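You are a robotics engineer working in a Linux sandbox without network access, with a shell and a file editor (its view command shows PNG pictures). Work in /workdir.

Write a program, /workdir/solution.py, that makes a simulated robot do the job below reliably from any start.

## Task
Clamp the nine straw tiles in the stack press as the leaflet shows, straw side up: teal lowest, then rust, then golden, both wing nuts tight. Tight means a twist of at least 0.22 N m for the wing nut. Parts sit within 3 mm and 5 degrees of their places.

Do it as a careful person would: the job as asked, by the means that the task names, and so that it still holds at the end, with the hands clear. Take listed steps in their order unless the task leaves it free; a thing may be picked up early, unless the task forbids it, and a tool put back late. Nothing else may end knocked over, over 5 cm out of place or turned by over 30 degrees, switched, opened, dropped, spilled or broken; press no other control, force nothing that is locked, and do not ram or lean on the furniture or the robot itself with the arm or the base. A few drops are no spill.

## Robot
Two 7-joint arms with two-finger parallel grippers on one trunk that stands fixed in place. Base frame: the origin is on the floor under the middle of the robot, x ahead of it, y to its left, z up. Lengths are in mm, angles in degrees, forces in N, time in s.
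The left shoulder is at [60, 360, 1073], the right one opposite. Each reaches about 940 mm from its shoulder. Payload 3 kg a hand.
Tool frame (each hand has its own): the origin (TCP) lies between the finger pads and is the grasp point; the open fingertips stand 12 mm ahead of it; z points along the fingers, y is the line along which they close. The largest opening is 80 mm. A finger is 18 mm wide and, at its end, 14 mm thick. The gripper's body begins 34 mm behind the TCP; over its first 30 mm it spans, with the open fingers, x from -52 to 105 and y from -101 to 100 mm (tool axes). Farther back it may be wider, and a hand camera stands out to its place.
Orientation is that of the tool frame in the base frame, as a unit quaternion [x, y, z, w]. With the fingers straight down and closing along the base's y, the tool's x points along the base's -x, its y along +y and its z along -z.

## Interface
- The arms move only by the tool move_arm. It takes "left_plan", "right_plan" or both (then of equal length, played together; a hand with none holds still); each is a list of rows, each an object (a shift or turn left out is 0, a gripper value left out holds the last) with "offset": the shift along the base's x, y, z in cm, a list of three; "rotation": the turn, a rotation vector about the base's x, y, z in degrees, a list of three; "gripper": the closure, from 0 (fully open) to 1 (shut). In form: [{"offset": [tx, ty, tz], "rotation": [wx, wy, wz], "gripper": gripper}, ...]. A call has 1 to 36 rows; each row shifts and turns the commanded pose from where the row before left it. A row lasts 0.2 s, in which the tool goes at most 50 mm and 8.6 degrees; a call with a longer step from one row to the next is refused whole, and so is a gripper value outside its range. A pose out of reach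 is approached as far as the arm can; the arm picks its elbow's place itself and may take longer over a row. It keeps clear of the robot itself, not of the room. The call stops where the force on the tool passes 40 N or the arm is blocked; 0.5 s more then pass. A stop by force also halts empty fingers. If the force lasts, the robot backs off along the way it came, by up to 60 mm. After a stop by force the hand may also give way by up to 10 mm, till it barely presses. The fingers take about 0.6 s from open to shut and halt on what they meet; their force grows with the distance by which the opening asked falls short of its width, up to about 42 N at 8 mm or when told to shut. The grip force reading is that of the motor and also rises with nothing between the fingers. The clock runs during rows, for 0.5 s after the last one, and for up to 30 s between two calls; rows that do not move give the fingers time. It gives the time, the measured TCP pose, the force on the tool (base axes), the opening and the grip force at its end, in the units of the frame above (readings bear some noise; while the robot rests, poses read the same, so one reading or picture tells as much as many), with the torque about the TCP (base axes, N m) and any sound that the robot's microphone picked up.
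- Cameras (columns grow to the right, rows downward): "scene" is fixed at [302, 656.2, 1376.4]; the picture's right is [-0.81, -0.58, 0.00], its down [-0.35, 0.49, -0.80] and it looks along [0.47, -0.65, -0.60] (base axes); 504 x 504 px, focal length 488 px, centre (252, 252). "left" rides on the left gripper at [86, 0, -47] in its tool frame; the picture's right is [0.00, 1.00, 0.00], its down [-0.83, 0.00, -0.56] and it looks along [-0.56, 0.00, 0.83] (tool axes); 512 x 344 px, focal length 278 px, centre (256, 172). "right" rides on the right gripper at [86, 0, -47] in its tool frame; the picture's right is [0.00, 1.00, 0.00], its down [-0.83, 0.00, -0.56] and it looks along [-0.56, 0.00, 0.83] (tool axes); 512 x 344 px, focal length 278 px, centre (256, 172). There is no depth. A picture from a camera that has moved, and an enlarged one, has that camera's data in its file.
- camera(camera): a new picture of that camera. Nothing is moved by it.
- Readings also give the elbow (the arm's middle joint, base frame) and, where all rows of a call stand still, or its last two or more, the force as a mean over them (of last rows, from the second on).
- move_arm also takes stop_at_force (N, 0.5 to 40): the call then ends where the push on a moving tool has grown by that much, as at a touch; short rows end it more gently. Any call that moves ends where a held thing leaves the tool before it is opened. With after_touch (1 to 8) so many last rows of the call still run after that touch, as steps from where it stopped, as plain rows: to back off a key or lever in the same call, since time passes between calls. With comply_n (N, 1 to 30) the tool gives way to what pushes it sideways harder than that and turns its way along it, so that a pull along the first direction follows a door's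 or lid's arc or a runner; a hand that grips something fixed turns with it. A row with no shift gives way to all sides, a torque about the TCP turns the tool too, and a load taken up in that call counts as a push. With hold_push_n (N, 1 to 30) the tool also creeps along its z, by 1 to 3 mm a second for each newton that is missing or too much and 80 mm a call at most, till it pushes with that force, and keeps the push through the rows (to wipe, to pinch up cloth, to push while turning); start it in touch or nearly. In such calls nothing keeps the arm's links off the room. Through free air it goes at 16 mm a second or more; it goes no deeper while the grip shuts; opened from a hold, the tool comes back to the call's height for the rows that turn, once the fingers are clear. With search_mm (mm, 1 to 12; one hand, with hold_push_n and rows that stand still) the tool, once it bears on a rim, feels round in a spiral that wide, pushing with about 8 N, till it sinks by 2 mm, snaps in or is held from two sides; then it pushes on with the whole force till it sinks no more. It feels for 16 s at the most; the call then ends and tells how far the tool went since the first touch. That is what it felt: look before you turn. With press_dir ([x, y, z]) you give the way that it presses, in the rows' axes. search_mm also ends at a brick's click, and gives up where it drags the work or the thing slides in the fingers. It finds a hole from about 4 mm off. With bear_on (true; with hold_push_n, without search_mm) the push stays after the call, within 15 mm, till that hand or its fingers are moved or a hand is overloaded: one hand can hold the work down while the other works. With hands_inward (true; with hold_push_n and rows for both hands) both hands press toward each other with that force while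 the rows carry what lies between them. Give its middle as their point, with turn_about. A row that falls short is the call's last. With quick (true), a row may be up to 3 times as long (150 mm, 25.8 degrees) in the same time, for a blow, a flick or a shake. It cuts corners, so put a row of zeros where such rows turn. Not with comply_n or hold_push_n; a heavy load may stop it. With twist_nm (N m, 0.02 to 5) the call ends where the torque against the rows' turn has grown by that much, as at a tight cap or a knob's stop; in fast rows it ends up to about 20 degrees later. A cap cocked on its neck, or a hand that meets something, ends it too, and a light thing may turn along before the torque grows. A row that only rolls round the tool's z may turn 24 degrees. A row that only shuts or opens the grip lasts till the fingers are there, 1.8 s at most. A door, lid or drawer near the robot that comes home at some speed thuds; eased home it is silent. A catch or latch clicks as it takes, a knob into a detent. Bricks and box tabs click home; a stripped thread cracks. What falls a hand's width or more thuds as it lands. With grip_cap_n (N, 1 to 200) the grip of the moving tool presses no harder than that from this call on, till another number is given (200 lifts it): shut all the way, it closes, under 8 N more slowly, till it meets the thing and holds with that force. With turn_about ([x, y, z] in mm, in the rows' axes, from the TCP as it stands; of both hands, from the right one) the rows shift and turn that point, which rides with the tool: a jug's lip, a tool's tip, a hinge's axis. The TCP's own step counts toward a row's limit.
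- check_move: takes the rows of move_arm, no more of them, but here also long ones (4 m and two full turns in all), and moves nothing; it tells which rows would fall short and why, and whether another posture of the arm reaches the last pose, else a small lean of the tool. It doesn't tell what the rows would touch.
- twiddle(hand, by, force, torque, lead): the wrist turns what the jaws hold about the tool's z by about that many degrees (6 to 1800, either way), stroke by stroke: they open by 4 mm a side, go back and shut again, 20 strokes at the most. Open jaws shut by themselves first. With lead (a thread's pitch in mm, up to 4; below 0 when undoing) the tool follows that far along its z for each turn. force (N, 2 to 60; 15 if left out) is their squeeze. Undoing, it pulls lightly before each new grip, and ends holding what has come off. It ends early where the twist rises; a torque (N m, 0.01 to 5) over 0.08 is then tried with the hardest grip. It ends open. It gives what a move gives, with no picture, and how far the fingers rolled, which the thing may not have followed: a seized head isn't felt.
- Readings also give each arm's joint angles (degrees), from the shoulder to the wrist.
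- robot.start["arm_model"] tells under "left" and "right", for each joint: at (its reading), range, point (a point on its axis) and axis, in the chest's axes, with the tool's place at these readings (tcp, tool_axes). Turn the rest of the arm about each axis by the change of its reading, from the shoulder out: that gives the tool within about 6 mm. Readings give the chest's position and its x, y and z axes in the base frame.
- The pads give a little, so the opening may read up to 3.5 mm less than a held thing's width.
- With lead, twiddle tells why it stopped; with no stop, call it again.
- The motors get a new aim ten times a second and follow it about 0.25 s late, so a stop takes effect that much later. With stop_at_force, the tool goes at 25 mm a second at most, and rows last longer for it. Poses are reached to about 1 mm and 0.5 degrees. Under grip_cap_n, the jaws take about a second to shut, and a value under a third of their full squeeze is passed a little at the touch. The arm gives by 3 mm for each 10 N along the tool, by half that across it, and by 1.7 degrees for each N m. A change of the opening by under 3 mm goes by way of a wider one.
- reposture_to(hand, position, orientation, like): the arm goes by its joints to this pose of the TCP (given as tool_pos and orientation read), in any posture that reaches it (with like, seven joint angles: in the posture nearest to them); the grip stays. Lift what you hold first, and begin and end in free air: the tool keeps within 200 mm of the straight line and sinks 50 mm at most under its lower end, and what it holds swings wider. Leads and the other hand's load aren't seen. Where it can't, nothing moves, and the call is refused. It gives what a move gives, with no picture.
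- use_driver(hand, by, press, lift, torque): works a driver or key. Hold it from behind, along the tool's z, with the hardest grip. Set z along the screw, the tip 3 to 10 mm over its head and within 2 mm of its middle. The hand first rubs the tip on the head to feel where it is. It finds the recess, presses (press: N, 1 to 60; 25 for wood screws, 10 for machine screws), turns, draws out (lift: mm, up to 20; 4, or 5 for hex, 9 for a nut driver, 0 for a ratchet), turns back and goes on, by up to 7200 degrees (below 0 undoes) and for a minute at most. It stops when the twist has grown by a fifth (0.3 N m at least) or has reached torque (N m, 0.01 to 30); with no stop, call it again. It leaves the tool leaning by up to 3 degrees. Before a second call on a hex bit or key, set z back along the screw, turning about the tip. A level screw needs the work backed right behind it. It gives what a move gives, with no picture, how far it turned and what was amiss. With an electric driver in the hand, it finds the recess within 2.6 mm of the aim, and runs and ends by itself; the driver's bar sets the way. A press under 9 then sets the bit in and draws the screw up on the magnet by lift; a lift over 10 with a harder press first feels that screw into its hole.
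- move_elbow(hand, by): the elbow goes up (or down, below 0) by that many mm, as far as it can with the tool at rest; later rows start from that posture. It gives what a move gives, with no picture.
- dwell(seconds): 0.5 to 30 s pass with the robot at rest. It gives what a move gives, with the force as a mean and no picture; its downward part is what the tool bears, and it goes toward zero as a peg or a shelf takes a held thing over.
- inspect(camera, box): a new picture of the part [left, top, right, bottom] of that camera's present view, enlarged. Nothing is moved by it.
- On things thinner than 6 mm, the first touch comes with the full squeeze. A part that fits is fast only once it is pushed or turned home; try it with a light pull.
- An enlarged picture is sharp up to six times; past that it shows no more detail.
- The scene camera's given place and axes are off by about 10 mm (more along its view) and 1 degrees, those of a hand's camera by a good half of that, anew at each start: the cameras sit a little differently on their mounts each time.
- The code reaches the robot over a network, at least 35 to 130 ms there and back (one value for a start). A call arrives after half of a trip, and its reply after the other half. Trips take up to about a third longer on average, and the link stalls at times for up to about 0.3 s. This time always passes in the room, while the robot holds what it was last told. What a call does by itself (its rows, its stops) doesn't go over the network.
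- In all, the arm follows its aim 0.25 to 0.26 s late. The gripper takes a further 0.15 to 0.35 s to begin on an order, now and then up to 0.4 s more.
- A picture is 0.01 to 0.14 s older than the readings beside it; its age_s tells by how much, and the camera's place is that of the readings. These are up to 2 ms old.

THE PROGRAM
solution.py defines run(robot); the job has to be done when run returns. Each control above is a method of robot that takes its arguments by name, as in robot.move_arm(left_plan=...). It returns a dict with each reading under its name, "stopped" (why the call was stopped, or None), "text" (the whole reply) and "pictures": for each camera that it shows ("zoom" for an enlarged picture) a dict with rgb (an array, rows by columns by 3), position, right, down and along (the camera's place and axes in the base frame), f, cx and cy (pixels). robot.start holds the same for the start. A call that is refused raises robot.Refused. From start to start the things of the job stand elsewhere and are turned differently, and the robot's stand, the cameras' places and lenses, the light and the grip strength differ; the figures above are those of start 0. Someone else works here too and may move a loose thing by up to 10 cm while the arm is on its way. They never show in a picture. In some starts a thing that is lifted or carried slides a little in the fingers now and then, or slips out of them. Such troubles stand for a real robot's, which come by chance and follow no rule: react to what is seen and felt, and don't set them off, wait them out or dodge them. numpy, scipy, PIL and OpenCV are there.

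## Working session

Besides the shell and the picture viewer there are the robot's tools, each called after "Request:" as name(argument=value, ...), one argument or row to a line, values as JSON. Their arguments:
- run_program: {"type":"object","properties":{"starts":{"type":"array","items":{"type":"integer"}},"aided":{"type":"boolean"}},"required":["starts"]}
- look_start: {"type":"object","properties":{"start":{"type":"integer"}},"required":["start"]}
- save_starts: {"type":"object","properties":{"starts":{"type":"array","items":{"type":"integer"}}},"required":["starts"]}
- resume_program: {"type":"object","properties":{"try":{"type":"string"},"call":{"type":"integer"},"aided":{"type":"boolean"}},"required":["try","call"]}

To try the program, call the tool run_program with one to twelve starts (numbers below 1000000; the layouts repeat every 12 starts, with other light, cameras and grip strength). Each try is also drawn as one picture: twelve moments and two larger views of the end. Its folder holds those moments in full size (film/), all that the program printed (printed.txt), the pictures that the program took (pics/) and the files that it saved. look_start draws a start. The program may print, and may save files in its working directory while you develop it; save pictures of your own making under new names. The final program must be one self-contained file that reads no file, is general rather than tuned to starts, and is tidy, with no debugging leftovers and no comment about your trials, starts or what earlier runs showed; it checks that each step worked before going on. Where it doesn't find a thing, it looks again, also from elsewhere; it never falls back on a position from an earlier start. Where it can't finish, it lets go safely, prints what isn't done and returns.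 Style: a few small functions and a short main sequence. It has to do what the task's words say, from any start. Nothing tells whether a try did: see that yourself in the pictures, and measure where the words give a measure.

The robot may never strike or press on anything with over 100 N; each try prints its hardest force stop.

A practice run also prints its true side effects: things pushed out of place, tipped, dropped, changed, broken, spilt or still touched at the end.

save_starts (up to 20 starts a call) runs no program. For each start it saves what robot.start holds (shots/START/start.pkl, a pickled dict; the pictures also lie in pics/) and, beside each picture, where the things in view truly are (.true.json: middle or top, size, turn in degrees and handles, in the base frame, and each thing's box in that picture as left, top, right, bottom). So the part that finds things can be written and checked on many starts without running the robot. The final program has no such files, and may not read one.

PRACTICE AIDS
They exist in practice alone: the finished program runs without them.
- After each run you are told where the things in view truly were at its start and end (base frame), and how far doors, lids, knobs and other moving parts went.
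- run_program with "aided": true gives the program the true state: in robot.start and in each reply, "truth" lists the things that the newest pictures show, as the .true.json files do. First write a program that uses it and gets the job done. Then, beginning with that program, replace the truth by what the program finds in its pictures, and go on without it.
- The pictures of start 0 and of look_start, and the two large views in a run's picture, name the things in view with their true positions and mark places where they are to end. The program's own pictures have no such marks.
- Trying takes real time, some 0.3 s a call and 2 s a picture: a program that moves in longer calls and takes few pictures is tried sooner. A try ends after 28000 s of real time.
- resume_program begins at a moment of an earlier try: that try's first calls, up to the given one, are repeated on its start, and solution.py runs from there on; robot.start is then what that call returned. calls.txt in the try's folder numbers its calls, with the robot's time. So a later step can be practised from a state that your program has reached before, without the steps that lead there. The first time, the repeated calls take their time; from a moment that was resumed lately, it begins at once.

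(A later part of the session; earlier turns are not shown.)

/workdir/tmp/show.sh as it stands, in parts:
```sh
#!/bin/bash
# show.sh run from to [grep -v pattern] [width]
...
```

View /workdir/runs/030_start75/film.png

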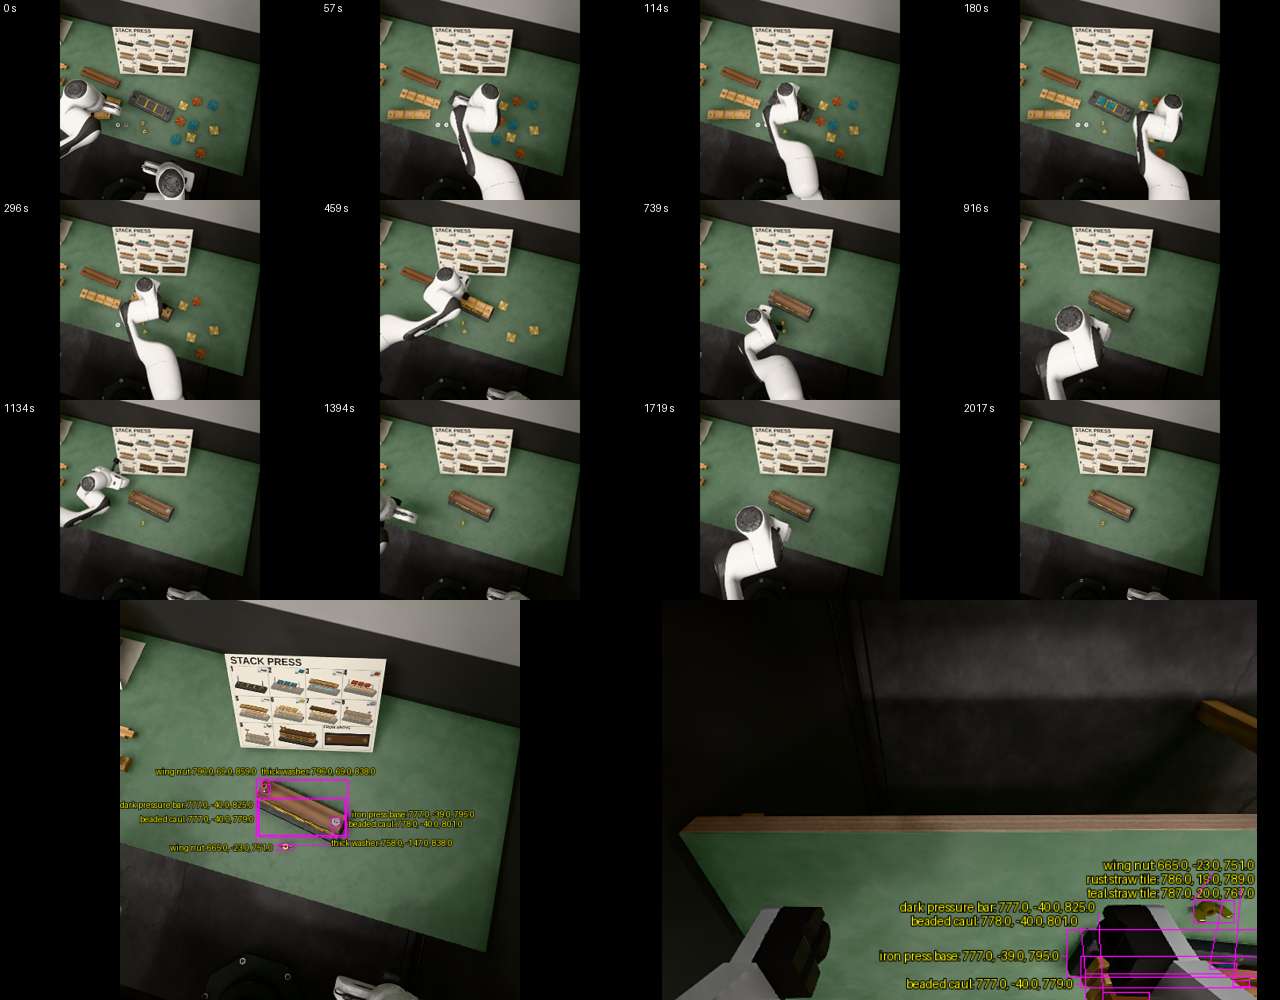

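```bash
cd /workdir; sed -n 408,437p runs/030_start75/calls.txt | awk '{printf "%s %s %s(%.1f); ", $1, $2, substr($4,1,1), $2-p; p=$2}'; echo; echo; t=$(grep "carry wing nut" runs/029_start63/dev.txt | head -1 | cut -c1-6); tmp/show.sh 029_start63 $t $(echo "$t+50" | bc) zzz 175; ls runs/030_start75/pics | grep png | sed -n 58,67p | tr '\n' ' '
```

```text
408 826.0 m(826.0); 409 826.0 c(0.0); 410 828.6 m(2.6); 411 832.0 m(3.4); 412 832.1 c(0.1); 413 834.8 m(2.7); 414 839.1 m(4.3); 415 842.3 m(3.2); 416 842.4 c(0.1); 417 845.2 m(2.8); 418 848.3 m(3.1); 419 852.1 m(3.8); 420 852.3 c(0.2); 421 854.7 m(2.4); 422 857.8 m(3.1); 423 857.9 c(0.1); 424 869.2 m(11.3); 425 873.1 m(3.9); 426 880.3 m(7.2); 427 881.7 m(1.4); 428 889.2 m(7.5); 429 891.0 m(1.8); 430 893.2 m(2.2); 431 900.6 m(7.4); 432 900.6 c(0.0); 433 903.3 m(2.7); 434 906.6 m(3.3); 435 909.8 m(3.2); 436 909.9 c(0.1); 437 912.5 m(2.6); 

 974.8 l approach.go 3 [ 619.9 -45.4 800.6 -115.3 0.3 0. ] w 26.6 F [-0.3 -0.1 0. ] 
 974.8 match 143 wing nut [620.7 -46.4 739.9 -0. -0. 85.3] 0.86
 974.8 fit 144 approach.refit change [-0.54, -0.11, 0.39, 0.0, 0.0, 2.22] share 0.80 at [620.8 -47. 740.3 -0. 0. 87.5]
 974.8 fit 145 approach.refit change [-0.6, -0.09, 0.32, 0.0, 0.01, 2.31] share 0.80 at [620.7 -47.1 740.2 -0. 0. 87.6]
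 974.8 carry wing nut left 4 [ 620.8 -47. 755.3 -115. 0. -0. ] [796.4 69.1 864.4 21. 0. 0. ]
 976.8 l take.settle 3 [ 619.4 -46.9 781.7 -115.3 0.2 -0. ] w 26.6 F [ 0.6 -0.3 -0.3] 
 978.1 l take.settle 3 [ 621. -46.8 781.8 -115.3 0.3 0. ] w 26.6 F [-0.2 0.3 -0.2] 
 981.9 l take.move 16 [ 621.6 -45.9 755.7 -115.3 -0.2 0. ] w 26.6 F [ 0.2 0. -0.2] 
 983.1 l take.settle 3 [ 620.7 -46.9 754.7 -115.3 -0.2 0. ] w 26.6 F [-0.1 0.1 0.2] 
 984.8 l take.shut_on 4 [ 620.7 -46.9 754.7 -115.3 -0.2 0. ] w 15.9 F [-0. -0. -0.1] 
 986.6 l take.rise 6 [ 620.1 -48.9 800.1 -115.4 -0.3 -0. ] w 15.9 F [-0.1 -0. -0.3] 
 992.8 l aim.go 26 [796.6 68.1 908.1 20.9 -0.1 -0.1] w 15.9 F [ 0.4 -0.3 -0.3] 
 992.8 fit 146 check_load.refit change [-0.71, 0.18, 0.36, -0.01, -0.87, -0.01] share 0.74 at [796. 67.8 894. 0.5 -0.7 43.4]
 992.8 fit 147 check_load.refit change [-0.87, 0.24, 0.45, -0.01, -0.81, -0.04] share 0.75 at [795.8 67.7 894.1 0.4 -0.7 43.3]
 992.8 fit 148 measure_stack.refit change [-0.11, -0.67, -1.25, 0.0, 0.0, -0.1] share 0.90 at [777.9 -39.4 739.2 -0. 0. 79.9]
 992.8 fit 149 measure_stack.refit change [-0.11, -0.68, -1.25, 0.0, 0.0, -0.09] share 0.90 at [777.9 -39.4 739.1 -0. 0. 79.9]
 994.6 l aim.settle 4 [796.4 69.6 867. 21.4 -0. 0.2] w 15.9 F [-0. -0.3 -0.7] 
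 995.7 l aim.settle 3 [797.2 69.2 866.7 20.9 -0. 0.2] w 15.9 F [-0.1 0. -0. ] 
1007.2 SLOW 30 feel_in.bear_down
1007.2 l feel_in.bear_down 5 [797. 69.4 862.6 21.4 -0.2 -0.2] w 15.9 F [ 0.7 -0.3 2.2] 5 it sank and bears again, or is held from two sides;
1007.2 short wing nut 0.0 True
1011.1 l start.roll 17 [ 795.5 68.9 862.3 -158.9 -0. -0. ] w 15.9 F [-8.8 1.6 3.6] 
1013.3 l start.move 8 [ 795.5 68.9 862.3 -159. 0.1 0.1] w 15.9 F [-0.2 -2.4 -7.8] 
1015.9 l release.set_width 4 [ 795.4 68.9 862.3 -158.9 -0. -0. ] w 55.7 F [ 0.1 0. -0.2] 
1017.7 l release.rise 6 [ 795.1 69.2 911.6 -158.4 -0.1 -0. ] w 55.7 F [-0.2 -0.2 0.2] 
1019.0 l grip.set_width 4 [ 795.1 69.2 911.4 -158.4 -0.1 -0. ] w 55.7 F [-0.1 -0.2 0.2] 
1026.4 l grip.go 31 [797.4 69.7 899.8 20.7 -0.2 -0.2] w 55.7 F [-0.1 0.1 -0.1] 
1027.5 l grip.go 3 [794.4 67.9 887. 20.7 -0.2 -0.2] w 55.7 F [ 0.2 -0. -0.1] 
1028.7 l grip.settle 3 [796.3 67.8 860.3 21.2 -0.1 -0.1] w 55.7 F [ 0. 0.1 -0.5] 
1029.9 l grip.settle 3 [795. 69. 862.8 21.2 -0.1 -0.1] w 55.7 F [-0.1 -0.1 0.2] 
1031.9 l grip.set_width 4 [795.4 68.8 862.6 21.2 -0.1 -0.1] w 15.9 F [ 0.3 -1.7 -0. ] 
1036.5 l run_down.roll 20 [ 796. 69.7 861.9 -156.5 -0.1 -0.1] w 15.9 F [ 4.8 -5.7 -3.3] 
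1039.2 l grip.set_width 4 [ 796. 69.7 861.9 -156.5 -0.1 -0.1] w 55.8 F [ 0. -0.1 -0. ] 
1045.3 l grip.settle 28 [794.6 70.1 863.6 23.3 0. 0.5] w 55.8 F [-0.4 0.4 0.2] 
1046.5 l grip.settle 3 [796.3 69.1 862.7 23.2 0.3 -0.3] w 55.8 F [-0.2 -0.2 0.4] 
1047.7 l grip.settle 3 [795.7 68.7 862.1 23.7 -0.2 -0. ] w 55.8 F [ 0.1 -0.3 -0. ] 
1049.7 l grip.set_width 4 [795.5 69.5 861.8 23.7 -0.2 -0. ] w 15.9 F [-1.4 1.5 0.2] 
1054.4 SLOW 15 run_down.roll
1054.4 l run_down.roll 21 [ 795.1 69.4 861.2 -156.3 -0.1 0.3] w 15.9 F [-10.9 4.4 1.4] 
1056.6 l grip.set_width 4 [ 795.1 69.4 861.3 -156.3 -0.1 0.3] w 56.0 F [-0.3 0.1 -0.2] 
1062.8 l grip.settle 28 [797.1 68.8 860.5 23.4 -0.2 -0.3] w 56.0 F [-0.3 -0.2 0.1] 
1064.0 l grip.settle 3 [794.3 68.2 860.9 23.4 -0.2 -0.3] w 56.0 F [-0. 0. -0.3] 
1065.1 l grip.settle 3 [795.5 69.1 861.1 23.4 -0.2 -0.3] w 56.0 F [ 0.1 0. -0.2] 
1067.1 l grip.set_width 4 [795.5 69.4 861.6 23.4 -0.2 -0.3] w 16.0 F [-0.4 0.8 0.2] 
1072.4 l run_down.roll 20 [ 795. 69.3 861. -156.5 -0.2 -0.3] w 16.0 F [ 0.3 0.2 -0.4] 
1075.0 l grip.set_width 4 [ 795. 69.5 861.8 -156.5 -0.2 -0.3] w 55.9 F [ 0. -0.1 -0.7] 
1081.2 l grip.settle 28 [795. 69.7 859.9 23.5 0.1 0. ] w 55.9 F [-0.1 0.1 0.3] 
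1082.3 l grip.settle 3 [794.3 68.8 859.9 23.5 0.1 0. ] w 55.9 F [-0.1 -0.2 -0.2] 
1083.5 l grip.settle 3 [795. 68.3 860.9 23.5 0.1 0. ] w 55.9 F [-0.2 -0. -0.4] 
1085.5 l grip.set_width 4 [794.9 69.4 860.6 23.5 0. -0.1] w 15.7 F [-1.5 1.8 0.2] 
1090.2 SLOW 16 run_down.roll
1090.2 l run_down.roll 21 [ 795.8 69.8 860.1 -156.9 0.2 0.2] w 15.7 F [-7.6 4.3 2.1] 
1092.6 l grip.set_width 4 [ 795.7 69.8 860. -156.9 0.1 0.2] w 55.8 F [-0.2 0.1 -0. ] 
1098.8 l grip.settle 28 [796. 68.2 860.8 23.5 0. -0.2] w 55.8 F [-0.4 -0.2 0.2] 
1100.0 l grip.settle 3 [794.8 69.3 860.2 22.8 0. -0.2] w 55.8 F [-0. 0.2 0.1] 
1102.3 l grip.set_width 4 [794.7 69.3 860. 22.8 0. -0.2] w 15.9 F [ 0.2 -0.2 0.1] 
1106.9 SLOW 17 run_down.roll
1106.9 l run_down.roll 20 [ 795.7 69.8 859.4 -156.7 -0.2 -0.3] w 15.9 F [ 3.2 1. -0.5] 
1108.9 l grip.set_width 4 [ 795.1 68.9 859.4 -156.7 -0.2 -0.3] w 55.8 F [ 0.6 0.2 -0.1] 
1115.1 l grip.settle 28 [794.9 68.5 858.5 23.3 -0. 0.2] w 55.8 F [ 0.2 -0.2 -0. ] 
1117.0 l grip.set_width 4 [794.8 69.2 858.5 23.3 -0.1 0.1] w 15.9 F [-1.2 1.5 0.2] 
1121.6 SLOW 16 run_down.roll
1121.6 l run_down.roll 20 [ 795.6 69.5 858. -156.7 -0.1 -0. ] w 15.9 F [ 6.5 -0.3 0.1] 
1124.0 l grip.set_width 4 [ 795.6 69.5 858. -156.7 -0.1 -0. ] w 55.9 F [ 0.1 0.3 -0.1] 
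1130.1 l grip.settle 28 [795.2 68.7 858.1 23.3 -0. 0.2] w 55.9 F [-0.1 -0.1 -0.3] 
1132.1 l grip.set_width 4 [795.2 69.3 858.1 23.3 -0.1 0.1] w 15.8 F [-1.2 1.4 0.2] 
1136.7 SLOW 16 run_down.roll
1136.7 l run_down.roll 20 [ 795.2 69.5 857.5 -156.8 -0. 0.1] w 15.8 F [ 3.3 0.9 -3.4] 
1138.9 l grip.set_width 4 [ 795.2 69.5 857.4 -157. -0. 0.1] w 56.1 F [ 0.1 -0. -0.2] 
1145.1 l grip.settle 28 [794.6 69.2 859.7 23.8 0.1 0.1] w 56.1 F [0.1 0. 0.1] 
1146.2 l grip.settle 3 [795.7 68.8 857.6 23.2 0.1 0.1] w 56.1 F [-0.3 0.2 0.2] 
1148.4 l grip.set_width 4 [795.7 69.6 857.6 23.2 0.1 0.1] w 16.1 F [-1.5 1.1 0.5] 
1153.0 l run_down.roll 20 [ 794.7 69.2 857.1 -156.8 0.1 0.1] w 16.1 F [-7.4 2.2 -0.3] 
1153.0 NUT left yaw -90 level 102.3 w 16.1
1155.6 l leave.set_width 4 [ 794.7 69.2 857. -157. 0.2 0. ] w 55.6 F [ 0. 0.1 -0.2] 
1157.4 l leave.rise 6 [ 796.3 69.8 903.8 -156.5 0.2 0.2] w 55.6 F [ 0.2 -0.1 0.4] 
1181.7 r approach.set_width 4 [ 400.4 -340.7 961.3 -0. -0.1 0.3] w 51.9 F [-0. 0.1 -0.1] 
1188.0 l park.travel 28 [398.1 335.5 955.3 0. -0. -0.1] w 55.6 F [-0.2 -0. 0.1] 
1189.2 l park.travel 3 [399.9 341.3 961. -0. -0. -0.1] w 55.6 F [0. 0.2 0. ] 
1193.8 r approach.go 20 [664.1 -22.1 803.1 15.1 0.1 0.1] w 51.9 F [ 0.9 0.1 -0.1] 
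1193.8 match 150 wing nut [666.3 -22.9 739.9 -0. -0. 107.1] 0.90
1193.8 fit 151 approach.refit change [-0.03, 0.99, 0.4, -0.0, -0.01, -1.74] share 0.89 at [665.4 -23.2 740.3 0. -0. 105.4]
1193.8 fit 152 approach.refit change [0.0, 1.02, 0.38, -0.0, -0.0, -2.24] share 0.89 at [665.4 -23.1 740.3 -0. -0. 104.9]
1193.8 relay wing nut right 114 [665.4 -23.2 758.3 15.4 0. -0. ] [630. -30. 758. -10.1 -0. -0. ]
1196.1 r take.settle 3 [664.2 -24.6 784.7 15.1 0.1 0.1] w 51.9 F [-0.1 -0.1 -0. ] 
1197.2 r take.settle 3 [665.8 -23.2 783.4 15.1 0.1 0.1] w 51.9 F [-0.1 0.1 -0.1] 
1200.8 r take.move 15 [667.8 -23.7 757.4 15.5 -0.1 -0.2] w 51.9 F [ 0.1 0.1 -0.2] 
1202.0 r take.settle 3 [665.6 -23.1 758.8 15.5 -0.1 -0.2] w 51.9 F [ 0.3 -0.4 0. ] 
1203.8 r take.shut_on 4 [665.6 -23.1 758.7 15.5 -0.1 -0.1] w 40.6 F [-0.1 0.1 0. ] 
1205.5 r take.rise 6 [665.4 -25. 805.2 15.5 -0.1 -0.1] w 40.6 F [-0.3 0.4 0.1] 
1208.0 r set_down.go 9 [631.6 -29.5 790. -9.9 0. 0.3] w 40.6 F [-0.2 -0.4 -0.2] 
1209.1 r set_down.go 3 [629.1 -30.4 769.8 -10.2 0. 0.1] w 40.6 F [-0. 0.4 -0.5] 
1213.3 r set_down.bear_down 18 [629.5 -29.8 758.6 -10.3 -0. -0. ] w 40.6 F [-0.3 -0.2 1.2] 
1215.1 r release.set_width 4 [629.8 -29.8 756.8 -10.3 -0. -0. ] w 50.2 F [-0.5 0. 1. ] 
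1216.8 r release.rise 6 [627.8 -31.3 801.2 -10.3 -0. -0. ] w 50.2 F [-0.1 -0.1 0. ] 
1220.2 r approach.set_width 4 [627.7 -31.2 801.1 -10.3 -0. -0. ] w 26.6 F [-0.1 0.2 -0. ] 
1224.0 r approach.go 15 [631.3 -29.2 820.7 57.4 -0.1 0.1] w 26.6 F [0.3 0. 0.1] 
1225.2 r approach.go 3 [629.4 -29.2 800. 57.3 -0.1 0.1] w 26.6 F [ 0.1 0.1 -0.3] 
1225.2 match 153 wing nut [ 629.3 -30. 740. -0. -0. -102.3] 0.89
1225.2 fit 154 approach.refit change [-0.47, -0.26, 0.66, 0.0, 0.0, 0.93] share 0.78 at [ 629.1 -29.5 740.7 0. -0. -101.4]
1225.2 fit 155 approach.refit change [-0.51, -0.24, 0.61, 0.0, 0.0, 0.97] share 0.78 at [ 629.1 -29.4 740.6 0. -0. -101.4]
1225.2 carry wing nut right 4 [629.1 -29.5 755.7 56.1 0. 0. ] [ 758.6 -147.7 863.2 149.4 0. -0. ]
1227.3 r take.settle 3 [630.1 -29.3 781.8 55.9 -0. -0.4] w 26.6 F [ 0.3 0.2 -0.5] 
1231.1 r take.move 16 [628.5 -30.2 754.8 56.1 0.2 0.4] w 26.6 F [-0.2 -0.1 0.3] 
1232.3 r take.settle 3 [628.9 -29.5 756.2 56.1 0.2 0.4] w 26.6 F [-0.1 -0.1 0.1] 
1234.0 r take.shut_on 4 [628.9 -29.5 756.1 56.1 0.2 0.4] w 15.8 F [-0. -0. 0.1] 
1235.8 r take.rise 6 [628.4 -29.4 800.7 56.1 0.2 0.4] w 15.8 F [-0.1 -0.1 0.3] 
1240.7 r aim.go 20 [ 759.1 -148.3 907.7 149. 0.3 -0.2] w 15.8 F [-0. -0.2 -0.2] 
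1241.9 r aim.go 3 [ 757.9 -147.5 908.5 149.5 -0.3 0.2] w 15.8 F [-0.2 -0.1 -0.5] 
1241.9 fit 156 check_load.refit change [-0.5, 0.06, 0.78, 0.05, -0.51, -0.06] share 0.66 at [ 758.4 -147.5 893.8 0.2 -0.1 171.9]
1241.9 fit 157 check_load.refit change [-0.69, 0.14, 0.89, 0.04, -0.47, -0.09] share 0.66 at [ 758.5 -147.7 893.9 0.2 -0.1 171.9]
1241.9 fit 158 measure_stack.refit change [0.88, 2.39, -0.8, 0.0, 0.0, 0.59] share 0.88 at [775.7 -38.1 738.4 -0. 0. 80.5]
1241.9 fit 159 measure_stack.refit change [0.88, 2.4, -0.82, 0.0, 0.0, 0.59] share 0.88 at [775.7 -38.1 738.3 0. 0. 80.5]
1244.2 r aim.settle 4 [ 758.5 -147.1 866.2 150. -0.2 0.1] w 15.8 F [-0.1 -0.2 -0.4] 
1245.4 r aim.settle 3 [ 758.4 -146.9 867.2 150. -0.2 0.1] w 15.8 F [ 0.1 0.1 -0.1] 
1246.6 r aim.settle 3 [ 757.9 -146.3 868.2 150. -0.2 0.1] w 15.8 F [-0.2 -0.3 -0.3] 
1247.7 r aim.settle 3 [ 757. -147.4 866.5 150. -0.2 0.1] w 15.8 F [-0.2 0.1 -0.2] 
1248.9 r aim.settle 3 [ 757. -147.4 866.5 150. -0.2 0.1] w 15.8 F [-0.1 -0. -0.3] 
1250.1 r aim.settle 3 [ 757.7 -146.2 866.3 150. -0.2 0.1] w 15.8 F [ 0.2 -0. -0.2] 
1253.7 r feel_in.bear_down 5 [ 757.6 -147. 863.2 149.9 0.1 -0. ] w 15.8 F [-0.1 -1. 3. ] 5 it sank and bears again, or is held from two side
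1253.7 short wing nut 0.4 True
1257.7 r start.roll 17 [ 758.8 -147.7 862.2 -30.2 0.2 -0.2] w 15.8 F [ 0.7 -1.5 4. ] 
1259.9 r start.move 8 [ 758.8 -147.7 862.2 -30.3 0.2 -0.1] w 15.8 F [ 4.7 -0.6 -3.3] 
1262.3 r release.set_width 4 [ 758.8 -147.7 862.2 -30.3 0.1 -0.1] w 55.9 F [-0. -0. 0.1] 
1264.1 r release.rise 6 [ 758. -147.2 909.9 -30.3 0.1 -0.1] w 55.9 F [ 0. -0.1 -0.2] 
1265.4 r grip.set_width 4 [ 758.1 -147.2 909.9 -30.3 0.1 -0.1] w 55.9 F [ 0.1 0.1 -0.1] 
1272.8 r grip.go 31 [ 756.9 -146.5 899. 150.3 -0.4 0.2] w 55.9 F [ 0.1 -0.1 -0. ] 
1274.0 r grip.go 3 [ 759.1 -146.8 886.5 149.7 -0.4 0.2] w 55.9 F [ 0.1 -0. -0.4] 
1275.1 r grip.settle 3 [ 758.9 -148.1 862.2 149.8 0.1 0.3] w 55.9 F [ 0.2 -0.2 -0.6] 
1277.1 r grip.set_width 4 [ 759. -147.9 862.3 149.8 0.1 0.3] w 15.7 F [0.5 0.6 0.2] 
1281.6 r run_down.roll 20 [ 757.5 -147.1 861.6 -28.1 -0.2 0.2] w 15.7 F [-3.7 3.8 -0.1] 
1284.0 r grip.set_width 4 [ 757.5 -147. 861.6 -28.1 -0.2 0.2] w 56.1 F [-0.1 0.1 -0.1] 
1290.2 r grip.settle 28 [ 760.2 -149.4 862.8 151.5 0.3 0.1] w 56.1 F [-0. -0.1 0.3] 
1291.4 r grip.settle 3 [ 758.6 -148.5 862. 152. -0.4 0.4] w 56.1 F [ 0.2 0.2 -0.1] 
1292.6 r grip.settle 3 [ 757.9 -147.6 862.1 152. -0.4 0.4] w 56.1 F [-0.1 0. -0.1] 
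1294.6 r grip.set_width 4 [ 758. -147.2 862.1 152. -0.4 0.4] w 15.8 F [0.6 0.9 0. ] 
1299.3 SLOW 16 run_down.roll
1299.3 r run_down.roll 21 [ 758.3 -147.5 861.4 -28.4 -0.3 0.6] w 15.8 F [-0.7 -3.6 1.7] 
1301.7 r grip.set_width 4 [ 758.3 -147.6 861.3 -28.5 -0.3 0.6] w 56.1 F [ 0.2 -0.2 0.1] 
1307.9 r grip.settle 28 [ 758.4 -146.1 860.9 152.5 -0.1 -0.1] w 56.1 F [ 0.1 0. -0.5] 
1309.1 r grip.settle 3 [ 758.5 -147.6 861. 151.5 -0.1 -0.1] w 56.1 F [ 0.2 -0. 0.1] 
1311.2 r grip.set_width 4 [ 758.6 -147.5 861. 151.5 -0.2 0.3] w 15.9 F [-0.1 -0.1 -0. ] 
1315.8 r run_down.roll 20 [ 758. -147. 860.4 -28.1 -0.3 -0.1] w 15.9 F [ 2.2 1.4 -0.3] 
1318.0 r grip.set_width 4 [ 758. -147. 860.3 -28.1 -0.3 -0.1] w 55.7 F [-0.1 0.1 -0.1] 
1324.2 r grip.settle 28 [ 758.2 -146.9 861.2 151.8 -0.4 0.2] w 55.7 F [ 0.2 0. -0.1] 
1325.4 r grip.settle 3 [ 759.1 -147.6 860.1 151.8 -0.4 0.2] w 55.7 F [-0. -0.1 -0.4] 
1327.4 r grip.set_width 4 [ 759. -147.8 860.2 151.8 -0.4 0.2] w 16.1 F [-0.5 -0.8 0.1] 
1332.0 r run_down.roll 20 [ 757.6 -147.1 859.8 -28.2 -0.4 0.2] w 16.1 F [-2.6 3.6 0.1] 
1334.3 r grip.set_width 4 [ 757.6 -147.1 859.7 -28.5 -0.4 0.3] w 56.1 F [-0.1 -0. -0.2] 
1340.5 r grip.settle 28 [ 758.3 -148.7 860.2 152.2 0. 0.1] w 56.1 F [ 0.2 -0. 0.1] 
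1341.7 r grip.settle 3 [ 758.6 -146.9 860.6 151.8 0. 0.1] w 56.1 F [0.1 0.1 0.2] 
1344.0 r grip.set_width 4 [ 758.4 -147.4 860.6 151.8 0. 0.1] w 15.7 F [-0.8 -0.9 0. ] 
1348.6 SLOW 16 run_down.roll
1348.6 r run_down.roll 20 [ 758.2 -147.4 860.2 -28.4 -0.4 0.1] w 15.7 F [-2.9 0.2 0.2] 
1350.4 r grip.set_width 4 [ 759.1 -148. 860. -28.4 -0.4 0.1] w 55.9 F [-0.9 0.3 -0.1] 
1356.5 r grip.settle 28 [ 758.7 -147.8 860.6 151.6 -0. 0.4] w 55.9 F [ 0.1 -0.3 0. ] 
1357.7 r grip.settle 3 [ 758. -147.1 858.5 151.6 -0. 0.4] w 55.9 F [0.1 0.1 0. ] 
1359.7 r grip.set_width 4 [ 757.9 -147.3 858.5 151.6 -0. 0.4] w 15.8 F [-0.4 -0.8 0.1] 
1364.3 SLOW 17 run_down.roll
1364.3 r run_down.roll 20 [ 758.7 -147.5 858.1 -28.2 -0. 0.4] w 15.8 F [-1. -2.9 0. ] 
1366.0 r grip.set_width 4 [ 758.5 -146.3 858.8 -27.8 -0. 0.4] w 55.8 F [-0.1 -0.7 -0.3] 
1372.2 r grip.settle 28 [ 758.5 -146.8 858.7 151.5 -0.1 0. ] w 55.8 F [-0.2 -0.1 0.3] 
1374.4 r grip.set_width 4 [ 758. -147.4 858.6 151.5 -0.1 -0.1] w 16.1 F [-1.5 -1.6 0.1] 
1378.9 r run_down.roll 20 [ 758.5 -147.4 858. -28.4 -0.1 -0.1] w 16.1 F [-0.7 -2.9 0. ] 
1380.7 r grip.set_width 4 [ 758.4 -146. 858.2 -27.9 -0.1 -0.1] w 56.1 F [-0.2 -0.8 0.1] 
1386.9 r grip.settle 28 [ 758.4 -148.9 858.1 151.5 -0.4 0.3] w 56.1 F [ 0.1 0. -0.1] 
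1388.1 r grip.settle 3 [ 758.1 -147.4 858.1 151.5 -0.4 0.3] w 56.1 F [ 0.2 0.2 -0.2] 
1390.0 r grip.set_width 4 [ 758.1 -147.5 858.1 151.5 -0.4 0.3] w 15.8 F [-0.1 -0.2 0.1] 
1395.0 SLOW 18 run_down.roll
1395.0 r run_down.roll 20 [ 758.2 -147.5 857.4 -28.6 -0.3 0.3] w 15.8 F [3.4 3.5 0.1] 
1395.0 NUT right yaw -91 level 102.2 w 15.8
1397.4 r leave.set_width 4 [ 758.2 -147.5 857.4 -28.8 -0.3 0.3] w 55.8 F [0.1 0.1 0.1] 
< truncated lines 175-497 >
...47.2 856.9 14.2 -0. 0.2] w 15.9 F [ 4.7 -1.4 -1.2] 
1792.0 r twist. 1 [ 757.5 -147.2 856.9 14. -0. 0.2] w 16.2 F [ 4. -1.1 -1.2] 
1792.8 r twist. 1 [ 757.5 -147.2 856.9 14. -0. 0.2] w 16.2 F [ 4. -1.4 -1.1] 
1793.5 r twist. 1 [ 757.5 -147.2 856.9 13.9 -0. 0.2] w 16.2 F [ 4.2 -1.4 -1.6] 
1794.3 r twist. 1 [ 757.5 -147.2 856.9 13.9 -0. 0.2] w 16.2 F [ 4.1 -1.2 -1. ] 
1794.3 TWIST right 0.16
1795.5 r tighten.roll 3 [ 757.5 -147.2 857. 12.7 0.1 0.2] w 16.0 F [ 0.9 -1. 0.2] 
1796.2 r twist. 1 [ 757.5 -147.2 857. 12.5 -0. 0.2] w 16.0 F [ 0.3 -0.5 0.2] 
1797.0 r twist. 1 [ 757.5 -147.2 857. 12.5 -0. 0.2] w 16.0 F [-0.1 0.2 -0. ] 
1797.7 r twist. 1 [ 757.5 -147.2 857. 12.5 -0. 0.2] w 16.0 F [-0.1 -0.2 0.2] 
1798.5 r twist. 1 [ 757.5 -147.2 857. 12.4 -0. 0.2] w 16.0 F [0.1 0.1 0.3] 
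1798.5 TWIST right 0.16
1799.7 r tighten.roll 3 [ 757.5 -147.2 857. 11.3 0.1 0.2] w 16.0 F [ 2.8 -0.6 0.1] 
1800.5 r twist. 1 [ 757.5 -147.2 857. 11. 0.1 0.2] w 16.0 F [ 2.9 -1.3 0. ] 
1801.2 r twist. 1 [ 757.5 -147.2 857. 11. 0.1 0.2] w 16.0 F [ 2.9 -1.4 -0.2] 
1802.0 r twist. 1 [ 757.5 -147.2 857. 11. 0.1 0.2] w 16.0 F [ 3.2 -1.6 0.2] 
1802.9 r twist. 1 [ 757.5 -147.2 857. 10.9 0.1 0.2] w 16.0 F [ 3.3 -1.3 -0.2] 
1802.9 TWIST right 0.19
1804.0 r tighten.roll 3 [ 757.5 -147.2 857. 9.6 0.1 0.2] w 16.0 F [ 3.2 -1.7 -0. ] 
1804.8 r twist. 1 [ 757.5 -147.2 857. 9.4 0.2 0.2] w 16.0 F [ 3.1 -1.9 0.1] 
1805.6 r twist. 1 [ 757.5 -147.2 857. 9.3 0.2 0.2] w 16.0 F [ 3.4 -1.3 -0.1] 
1806.3 r twist. 1 [ 757.5 -147.2 857. 9.3 0.2 0.2] w 16.0 F [ 2.9 -1.5 -0. ] 
1807.1 r twist. 1 [ 757.5 -147.2 857. 9.3 0.2 0.2] w 16.0 F [ 3.4 -1.6 0.2] 
1807.1 TWIST right 0.19
1808.3 r tighten.roll 3 [ 757.4 -147.2 857. 8.1 0.2 0.1] w 16.0 F [ 3.3 -1.8 -0.2] 
1809.1 r twist. 1 [ 757.4 -147.2 857. 8.1 0.2 0.1] w 16.0 F [ 2.9 -1.5 -0.4] 
1809.8 r twist. 1 [ 757.4 -147.2 857. 8. 0.2 0.2] w 16.0 F [ 3.2 -1.7 -0. ] 
1810.6 r twist. 1 [ 757.4 -147.1 857. 8. 0.2 0.2] w 16.0 F [ 3. -2.1 -0.2] 
1811.4 r twist. 1 [ 757.4 -147.1 857. 7.9 0.2 0.2] w 16.0 F [ 3.3 -1.6 0.1] 
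1811.4 TWIST right 0.15
1812.5 r tighten.roll 3 [ 757.4 -147.1 857. 6.8 0.3 0.2] w 16.0 F [ 2.4 -2. 0.1] 
1813.3 r twist. 1 [ 757.4 -147.1 857. 6.7 0.3 0.2] w 16.0 F [ 2.2 -2.5 0.2] 
1814.1 r twist. 1 [ 757.4 -147.1 857. 6.5 0.3 0.2] w 16.0 F [ 2.2 -2.1 0. ] 
1814.8 r twist. 1 [ 757.4 -147.1 857. 6.4 0.3 0.1] w 16.0 F [ 2.3 -2.1 -0.2] 
1815.6 r twist. 1 [ 757.4 -147.1 857. 6.4 0.3 0.1] w 16.0 F [ 2.7 -2.1 -0.3] 
1815.6 TWIST right 0.18
1816.8 r tighten.roll 3 [ 757.4 -147.1 857. 5.2 0.3 0.2] w 16.0 F [ 3.2 -2.4 0.1] 
1817.5 r twist. 1 [ 757.3 -147.1 857. 5. 0.4 0.2] w 16.0 F [ 2.8 -2.1 -0.1] 
1818.3 r twist. 1 [ 757.3 -147.1 857. 5. 0.4 0.2] w 16.0 F [ 3. -2.4 0. ] 
1819.1 r twist. 1 [ 757.3 -147.1 857. 4.9 0.4 0.2] w 16.0 F [ 3.2 -2.2 -0.2] 
1819.9 r twist. 1 [ 757.3 -147.1 857. 4.9 0.4 0.2] w 16.0 F [ 3. -2.1 -0.1] 
1819.9 TWIST right 0.20
1821.0 r tighten.roll 3 [ 757.3 -147.1 857. 3.6 0.1 0.2] w 16.0 F [ 3.7 -2.1 0.1] 
1821.8 r twist. 1 [ 757.3 -147.1 857. 3.4 0.1 0.2] w 16.0 F [ 3.9 -2.4 -0.1] 
1822.6 r twist. 1 [ 757.3 -147.1 857. 3.4 0.1 0.2] w 16.0 F [ 3.9 -2.2 -0.1] 
1823.3 r twist. 1 [ 757.3 -147.1 857. 3.4 0.1 0.2] w 16.0 F [ 3.4 -2.5 0.2] 
1824.1 r twist. 1 [ 757.3 -147.1 857. 3.4 0.1 0.2] w 16.0 F [ 3.7 -2.1 -0.3] 
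1824.1 TWIST right 0.19
1825.3 r tighten.roll 3 [ 757.3 -147.1 857. 2.2 0.2 0.2] w 16.0 F [ 3.9 -2.6 -0.1] 
1826.0 r twist. 1 [ 757.3 -147.1 857. 1.9 0.2 0.2] w 16.0 F [ 4.2 -2.1 -0. ] 
1826.8 r twist. 1 [ 757.3 -147.1 857. 1.9 0.2 0.2] w 16.0 F [ 3.4 -2.1 -0.2] 
1827.6 r twist. 1 [ 757.3 -147.1 857. 1.9 0.2 0.2] w 16.0 F [ 3.8 -2.4 -0.2] 
1828.3 r twist. 1 [ 757.3 -147. 857. 1.8 0.2 0.2] w 16.0 F [ 3.6 -2.1 0. ] 
1828.3 TWIST right 0.20
1829.5 r tighten.roll 3 [ 757.3 -147. 857. 0.8 0.2 0.2] w 16.0 F [ 3.6 -2.4 0.1] 
1830.3 r twist. 1 [ 757.3 -147. 857. 0.6 0.2 0.2] w 16.0 F [ 3.6 -2.1 0. ] 
1831.0 r twist. 1 [ 757.3 -147. 857. 0.6 0.2 0.2] w 16.0 F [ 3.3 -2.1 0.2] 
1831.8 r twist. 1 [ 757.3 -147. 857. 0.6 0.2 0.2] w 16.0 F [ 3.6 -2.1 -0. ] 
1832.6 r twist. 1 [ 757.3 -147. 857.1 0.6 0.2 0.2] w 16.0 F [ 3.7 -2. -0. ] 
1832.6 TWIST right 0.21
1832.6 NUT right yaw -61 level 101.7 w 16.0
1835.5 r leave.set_width 4 [ 757.3 -147.1 855.8 0.2 0.2 0.2] w 56.2 F [-0.1 -0.2 -0.1] 
1837.3 r leave.rise 6 [ 756.8 -148.7 902. 0.2 0.2 0.2] w 56.2 F [-0.4 -0.3 0.3] 
1838.7 l grip.set_width 4 [400. 340. 962.2 0. -0.2 -0.2] w 56.4 F [-0.2 0. -0.3] 
1843.1 r park.travel 19 [ 402.6 -340.7 955.8 -0.3 -0.2 -0.2] w 56.2 F [-0.6 -0.4 0.2] 
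1844.3 r park.travel 3 [ 400.6 -338.7 961.3 -0.3 -0.2 -0.2] w 56.2 F [ 0. -0.1 0.2] 
1849.8 l grip.go 22 [793.3 69.6 898.8 24.5 0.1 0.1] w 56.4 F [ 0.4 -0.2 0.2] 
1851.0 l grip.go 3 [793.7 69.3 881.8 24.5 0.1 0.1] w 56.4 F [ 0.6 -0.1 -0.4] 
1852.3 l grip.settle 4 [793.6 69.5 855.5 25. 0.1 0.1] w 56.4 F [ 0.1 0.3 -0.3] 
1854.1 l grip.set_width 4 [793.9 69.9 855.9 25.1 0. -0.1] w 15.9 F [0.1 1.3 0.9] 
1855.3 l tighten.roll 3 [793.8 69.8 855.9 24.2 0. -0.1] w 15.9 F [0. 0.3 0.3] 
1856.0 l twist. 1 [793.8 69.8 855.9 24.2 0. -0.1] w 15.9 F [-0.5 0.5 0.2] 
1856.8 l twist. 1 [793.8 69.8 855.9 24.2 0. -0.1] w 15.9 F [-1.1 0.2 0.7] 
1857.6 l twist. 1 [793.8 69.8 855.9 24.1 0. -0.1] w 15.9 F [-1.3 0.1 0.4] 
1858.3 l twist. 1 [793.8 69.8 855.9 24.1 0. -0.1] w 15.9 F [-0.7 0.1 0.6] 
1858.3 TWIST left 0.28
1859.5 l tighten.roll 3 [794. 69.9 855.9 22.6 -0. -0. ] w 16.1 F [-2.3 -0.9 2.2] 
1860.7 l tighten.roll 3 [794.3 69.9 855.9 20.9 -0.1 -0.1] w 16.2 F [-2.4 -1.4 1.9] 
1861.8 l tighten.roll 3 [794.5 70. 855.9 19.7 -0.2 -0. ] w 16.3 F [-2.5 -1.7 2.2] 
1862.6 l twist. 1 [794.5 70. 855.9 19.6 -0.2 -0. ] w 16.3 F [-2.7 -1.4 2. ] 
1863.4 l twist. 1 [794.5 70. 855.9 19.6 -0.2 -0. ] w 16.3 F [-2.4 -1. 2.1] 
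1864.2 l twist. 1 [794.5 70. 855.9 19.5 -0.2 -0. ] w 16.3 F [-2.5 -1.5 1.8] 
1864.9 l twist. 1 [794.5 70. 855.9 19.5 -0.2 -0. ] w 16.3 F [-2.7 -1.7 1.8] 
1864.9 TWIST left 0.30
1866.1 l tighten.roll 3 [794.6 70. 855.8 18.4 -0.2 -0. ] w 16.4 F [-2.8 -1.5 1.7] 
1866.9 l twist. 1 [794.6 70. 855.8 18.4 -0.2 -0.1] w 16.4 F [-3.3 -1.7 2. ] 
1867.7 l twist. 1 [794.6 70. 855.8 18.3 -0.2 -0. ] w 16.4 F [-3.6 -1.7 1.9] 
1868.4 l twist. 1 [794.6 70. 855.8 18.3 -0.2 -0. ] w 16.4 F [-3.4 -1.2 1.8] 
1869.2 l twist. 1 [794.6 70. 855.8 18.2 -0.2 -0. ] w 16.4 F [-2.7 -1.4 1.8] 
1869.2 TWIST left 0.28
1870.4 l tighten.roll 3 [794.5 69.9 855.8 17. -0.3 -0.1] w 16.6 F [-3.8 -1.2 1.8] 
1871.1 l twist. 1 [794.5 69.9 855.8 16.9 -0.2 -0. ] w 16.6 F [-4.3 -1.4 2.1] 
1871.9 l twist. 1 [794.5 69.9 855.8 16.9 -0.2 -0. ] w 16.6 F [-3.9 -1.3 2.1] 
1872.7 l twist. 1 [794.5 70. 855.8 16.8 -0.2 -0. ] w 16.6 F [-4. -1.2 1.9] 
1873.4 l twist. 1 [794.5 70. 855.8 16.8 -0.2 -0. ] w 16.6 F [-3.6 -1.4 1.9] 
1873.4 TWIST left 0.39
1873.4 NUT left yaw 83 level 101.0 w 16.6
1875.2 l leave.set_width 4 [794.7 70.9 854.6 16. -0.2 -0. ] w 55.3 F [-0.7 -0.2 0.4] 
1877.0 l leave.rise 6 [795.3 71.5 899.6 16. -0.2 -0. ] w 55.3 F [-0.1 -0.1 0.1] 
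1878.3 r grip.set_width 4 [ 400.3 -339.2 961.9 -0.3 -0.2 -0.2] w 56.2 F [-0.1 0.2 0.1] 
1883.4 l park.travel 22 [399.4 338. 959.2 -0. -0. -0. ] w 55.3 F [-0.2 0.5 -0.2] 
1884.5 l park.travel 3 [400.7 341.1 960.1 -0. -0. -0. ] w 55.3 F [ 0.1 0.1 -0.1] 
1893.1 r grip.go 31 [ 755.9 -146.6 902.6 180.7 -0.3 0.1] w 56.2 F [ 0.2 0.2 -0.1] 
1894.3 r grip.go 3 [ 759.3 -147.9 880.5 180.7 -0.3 0.1] w 56.2 F [ 0.3 -0.3 -0.1] 
1895.5 r grip.settle 3 [ 760. -146.4 855.5 180.7 -0.3 0.1] w 56.2 F [ 0.2 -0.1 -0.1] 
1896.6 r grip.settle 3 [ 757.8 -147.3 857.7 180.7 -0.3 0.1] w 56.2 F [-0. -0.2 0.2] 
1897.8 r grip.settle 3 [ 758.5 -147.9 856.7 180.7 -0.3 0.1] w 56.2 F [-0.3 0.1 0.1] 
1899.9 r grip.set_width 4 [ 758.7 -147. 856.9 181. -0.3 0.1] w 16.0 F [ 0.3 1.5 -0.2] 
1901.1 r tighten.roll 3 [ 758.6 -147.1 857. 179.5 -0.3 0. ] w 16.0 F [ 2.8 2.7 -0. ] 
1902.3 r tighten.roll 3 [ 758.4 -147. 856.9 178.1 -0.3 0.1] w 16.1 F [ 2.2 2.8 -0. ] 
1903.4 r tighten.roll 3 [ 758.3 -147. 856.9 176.6 -0.1 0.1] w 16.3 F [1.5 2.6 0.1] 
1905.8 r tighten.roll 3 [ 757.8 -147.1 856.8 173.5 -0.5 0.1] w 16.5 F [1. 2.9 1.2] 
1906.9 r tighten.roll 3 [ 757.8 -147.2 856.8 171.9 -0.3 0. ] w 16.8 F [-2.8 2.3 2. ] 
1907.7 r twist. 1 [ 757.8 -147.2 856.8 171.7 -0.3 0. ] w 16.8 F [-3. 2.2 2.5] 
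1908.5 r twist. 1 [ 757.8 -147.2 856.8 171.7 -0.3 0. ] w 16.8 F [-2.9 2. 2.2] 
1909.4 r twist. 1 [ 757.8 -147.2 856.8 171.6 -0.3 0. ] w 16.8 F [-2.9 2.3 2.1] 
1910.2 r twist. 1 [ 757.8 -147.2 856.8 171.6 -0.3 0. ] w 16.8 F [-2.8 2.4 2. ] 
1910.2 TWIST right 0.20
1911.3 r tighten.roll 3 [ 757.7 -147.2 856.8 170.6 -0.3 0.1] w 16.8 F [0. 1. 0.6] 
1912.1 r twist. 1 [ 757.7 -147.2 856.8 170.5 -0.3 0.1] w 16.8 F [-0.3 0.3 0.8] 
1912.9 r twist. 1 [ 757.7 -147.2 856.8 170.4 -0.3 0.1] w 16.8 F [-0.2 0.2 0.3] 
1913.7 r twist. 1 [ 757.7 -147.2 856.8 170.4 -0.3 0. ] w 16.8 F [-0.1 0.1 0.4] 
1914.4 r twist. 1 [ 757.7 -147.2 856.8 170.4 -0.3 0. ] w 16.8 F [-0. 0.4 0.6] 
1914.4 TWIST right 0.28
1915.6 r tighten.roll 3 [ 757.7 -147.1 856.8 169.3 -0.5 0. ] w 16.8 F [3.1 1.7 0.1] 
1916.7 r tighten.roll 3 [ 757.6 -147.1 856.8 167.7 -0.4 0.2] w 16.8 F [3.1 2. 0.1] 
1917.9 r tighten.roll 3 [ 757.7 -147.1 856.8 166. -0.3 0.2] w 16.9 F [0.4 0.4 2.1] 
1919.1 r tighten.roll 3 [ 757.6 -147.1 856.7 164.7 -0.3 0. ] w 16.9 F [0.8 0.3 0.8] 
1920.3 r tighten.roll 3 [ 757.6 -147.2 856.7 163.3 -0.2 0.1] w 16.9 F [-2.7 0.8 1. ] 
1921.0 r twist. 1 [ 757.7 -147.2 856.7 163.2 -0.2 0. ] w 16.9 F [-2.7 1.1 0.8] 
1921.8 r twist. 1 [ 757.7 -147.2 856.7 163.1 -0.2 0. ] w 16.9 F [-3.6 1.7 0.8] 
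1922.6 r twist. 1 [ 757.7 -147.2 856.7 163.1 -0.2 0. ] w 16.9 F [-3.7 1.6 0.5] 
1923.3 r twist. 1 [ 757.7 -147.2 856.7 163.1 -0.1 0. ] w 16.9 F [-3.2 1.6 0.8] 
1923.3 TWIST right 0.28
1924.5 r tighten.roll 3 [ 757.7 -147.2 856.7 161.5 -0.1 0. ] w 16.9 F [-1.2 1.4 0.5] 
1925.3 r twist. 1 [ 757.7 -147.2 856.7 161.4 -0.1 0. ] w 16.9 F [-0.8 0.8 0.4] 
1926.0 r twist. 1 [ 757.7 -147.2 856.7 161.4 -0.1 0. ] w 16.9 F [-0.3 0.6 0.4] 
1926.8 r twist. 1 [ 757.7 -147.2 856.7 161.4 -0.1 0. ] w 16.8 F [-0.5 0.6 0.9] 
1927.6 r twist. 1 [ 757.7 -147.2 856.7 161.4 -0.1 0. ] w 16.8 F [-0.3 0.3 0.8] 
1927.6 TWIST right 0.22
1928.8 r tighten.roll 3 [ 757.6 -147.2 856.7 160.2 -0.1 0.1] w 16.9 F [-0.3 -0.1 0.7] 
1929.6 r twist. 1 [ 757.6 -147.2 856.7 160. -0.1 0. ] w 16.9 F [-0.5 -0.1 0.5] 
1930.4 r twist. 1 [ 757.6 -147.2 856.7 160. -0.1 0. ] w 16.8 F [-0.3 -0. 0.4] 
1931.1 r twist. 1 [ 757.6 -147.2 856.7 160. -0.1 0. ] w 16.8 F [-0.1 0.1 0.4] 
1931.9 r twist. 1 [ 757.6 -147.2 856.7 160. -0.1 0. ] w 16.8 F [-0.2 -0.2 0.5] 
1931.9 TWIST right 0.21
1933.1 r tighten.roll 3 [ 757.6 -147.2 856.7 158.5 -0.1 0.1] w 16.8 F [0. 0.1 0.6] 
1934.2 r tighten.roll 3 [ 757.6 -147.1 856.7 157. -0.1 0.1] w 16.9 F [-1. -0.4 2. ] 
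1935.4 r tighten.roll 3 [ 757.6 -147.2 856.7 155.5 -0. -0. ] w 16.9 F [-2.9 -2.5 1.6] 
1936.6 r tighten.roll 3 [ 757.6 -147.2 856.7 154.1 0.1 -0. ] w 16.9 F [-3.1 0.1 0.8] 
1937.3 r twist. 1 [ 757.7 -147.2 856.7 154. 0.1 -0. ] w 16.9 F [-3.1 0.8 0.6] 
1938.1 r twist. 1 [ 757.7 -147.2 856.7 153.9 0.1 -0.1] w 16.9 F [-3.4 1.7 0.9] 
1938.8 r twist. 1 [ 757.7 -147.2 856.7 153.9 0.1 -0.1] w 16.9 F [-3.7 1.4 1.2] 
1939.6 r twist. 1 [ 757.7 -147.2 856.7 153.9 0.1 -0.1] w 16.9 F [-3.3 2. 0.6] 
1939.6 TWIST right 0.26
1940.8 r tighten.roll 3 [ 757.7 -147.2 856.7 153. -0.2 -0.2] w 16.8 F [-3.9 1.3 0.4] 
1941.7 r twist. 1 [ 757.7 -147.2 856.7 152.9 -0.2 -0.2] w 16.8 F [-4. 1.9 0.3] 
1942.5 r twist. 1 [ 757.7 -147.2 856.7 152.8 -0.2 -0.2] w 16.8 F [-3.8 1.7 0.7] 
1943.2 r twist. 1 [ 757.7 -147.2 856.7 152.8 -0.2 -0.1] w 16.8 F [-4.2 1.9 0.9] 
1944.0 r twist. 1 [ 757.7 -147.2 856.7 152.8 -0.2 -0.2] w 16.8 F [-3.8 1.9 0.6] 
1944.0 TWIST right 0.49
1944.0 NUT right yaw 91 level 101.6 w 16.8
1946.8 r leave.set_width 4 [ 757.2 -147.1 857.1 153.1 -0.2 -0.1] w 55.5 F [-0.2 0.2 -0.1] 
1948.6 r leave.rise 6 [ 757.5 -148.4 903.3 152.1 -0.1 -0.1] w 55.5 F [-0.1 -0.4 0.2] 
1950.0 l grip.set_width 4 [400.7 341.1 960.2 -0. -0. -0. ] w 55.3 F [-0.1 0.1 0.1] 
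1956.0 r park.travel 27 [ 401.5 -338.5 959.6 0. 0.3 0.2] w 55.5 F [-0.2 -0.2 0. ] 
1957.2 r park.travel 3 [ 400.1 -340.3 959.4 0. 0.3 0.2] w 55.5 F [-0.1 -0. 0.1] 
1962.7 l grip.go 22 [791.5 70.6 899.3 16.9 0.1 -0.1] w 55.3 F [0.1 0.1 0.3] 
1963.9 l grip.go 3 [793.6 69. 881.7 16.9 0.1 0. ] w 55.3 F [ 0.4 -0.2 0.1] 
1965.2 l grip.settle 4 [794.2 70.1 857.2 16.9 0.1 0. ] w 55.3 F [ 0.1 -0. -0.4] 
1966.4 l grip.settle 3 [794.2 68.6 856.1 16.9 0.1 0. ] w 55.3 F [-0.1 -0.2 -0.2] 
1967.6 l grip.settle 3 [794.3 69.7 856.3 16.9 0.1 0. ] w 55.3 F [ 0.1 0.3 -0.2] 
1969.5 l grip.set_width 4 [794.3 69.7 856.3 17.1 0.1 0. ] w 16.5 F [-0.2 -0.1 0.4] 
1970.7 l tighten.roll 3 [794.3 69.7 856.3 16.1 0.1 -0.1] w 16.6 F [-0.5 -0.1 2.2] 
1971.5 l twist. 1 [794.3 69.7 856.3 16.1 0.1 0. ] w 16.6 F [-0.5 -0. 2.4] 
1972.2 l twist. 1 [794.3 69.7 856.3 16. 0.1 -0.1] w 16.6 F [-0.3 -0.1 2.7] 
1973.0 l twist. 1 [794.3 69.7 856.3 16. 0.1 -0.1] w 16.6 F [-1.1 -0.1 2.7] 
1973.8 l twist. 1 [794.3 69.7 856.3 16. 0.1 -0.1] w 16.6 F [-0.3 0.2 2.8] 
1973.8 TWIST left 0.45
1973.8 NUT left yaw 83 level 101.0 w 16.6
1975.5 l leave.set_width 4 [794.2 69.8 855.4 15.5 0.1 -0.1] w 55.7 F [-0.1 0.1 0.5] 
1977.3 l leave.rise 6 [793.7 69.3 902.3 15.5 0.1 -0.1] w 55.7 F [-0.1 0.3 0.2] 
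1978.7 r grip.set_width 4 [ 399.7 -340.2 960.3 0. 0.3 0.2] w 55.5 F [ 0.3 -0.2 -0.2] 
1983.7 l park.travel 22 [397.6 341.2 959.9 -0.3 -0.2 0. ] w 55.7 F [-0.8 0.2 -0.3] 
1984.9 l park.travel 3 [401.1 339.4 959.8 -0.3 -0.2 0. ] w 55.7 F [ 0.1 -0.1 0.1] 
1992.6 r grip.go 27 [ 758.2 -147.3 898.6 152.9 -0.3 0.2] w 55.5 F [0.4 0.2 0.1] 
1993.7 r grip.go 3 [ 759.7 -147.9 881.3 152.9 -0.3 0.2] w 55.5 F [ 0.1 0.1 -0.3] 
1994.9 r grip.settle 3 [ 757.1 -147.7 856.1 152.9 -0.3 0.3] w 55.5 F [ 0.2 0.2 -0.2] 
1996.1 r grip.settle 3 [ 758.5 -147.9 857.1 152.9 -0.3 0.3] w 55.5 F [-0.3 0.3 -0.2] 
1998.2 r grip.set_width 4 [ 758.7 -147.5 857.4 154. -0.4 0.1] w 16.9 F [-0.6 -0.4 0.4] 
1999.4 r tighten.roll 3 [ 758.5 -147.4 857.2 152.3 -0.5 -0.2] w 17.3 F [-0.5 -0.3 0.6] 
2000.2 r twist. 1 [ 758.5 -147.4 857.2 152.3 -0.5 -0.2] w 17.3 F [-0.9 0.3 0.8] 
2001.0 r twist. 1 [ 758.4 -147.4 857.2 152.3 -0.5 -0.2] w 17.2 F [-1.1 0.2 0.2] 
2001.8 r twist. 1 [ 758.4 -147.4 857.2 152.3 -0.5 -0.2] w 17.2 F [-1.4 0.7 0.9] 
2002.5 r twist. 1 [ 758.3 -147.4 857.3 152.3 -0.5 -0.2] w 17.2 F [-1.5 0.7 0.7] 
2002.5 TWIST right 0.65
2002.5 NUT right yaw 90 level 101.6 w 17.2
2004.3 r leave.set_width 4 [ 758.3 -147.4 857.2 151.3 -0.5 -0.2] w 56.1 F [-0.3 0.2 0.1] 
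2006.1 r leave.rise 6 [ 758.5 -147.5 902. 151.3 -0.5 -0.2] w 56.1 F [ 0. -0.1 0. ] 
2007.5 l let_go.set_width 4 [400.6 339.5 959.4 -0.3 -0.2 0. ] w 55.7 F [ 0.1 -0.1 0.1] 
2008.8 r let_go.set_width 4 [ 758.6 -147.5 902. 151.3 -0.5 -0.2] w 56.1 F [-0.1 0.2 -0.1] 
2014.9 r park.travel 27 [ 400.2 -341.8 958.8 0. 0.2 0.3] w 56.1 F [ 0. -0.3 0. ] 
403_left.png 409_left.png 414_left.png 418_right.png 427_right.png 432_right.png 438_left.png 447_left.png 455_left.png 460_right.png bash: bc: command not found
```

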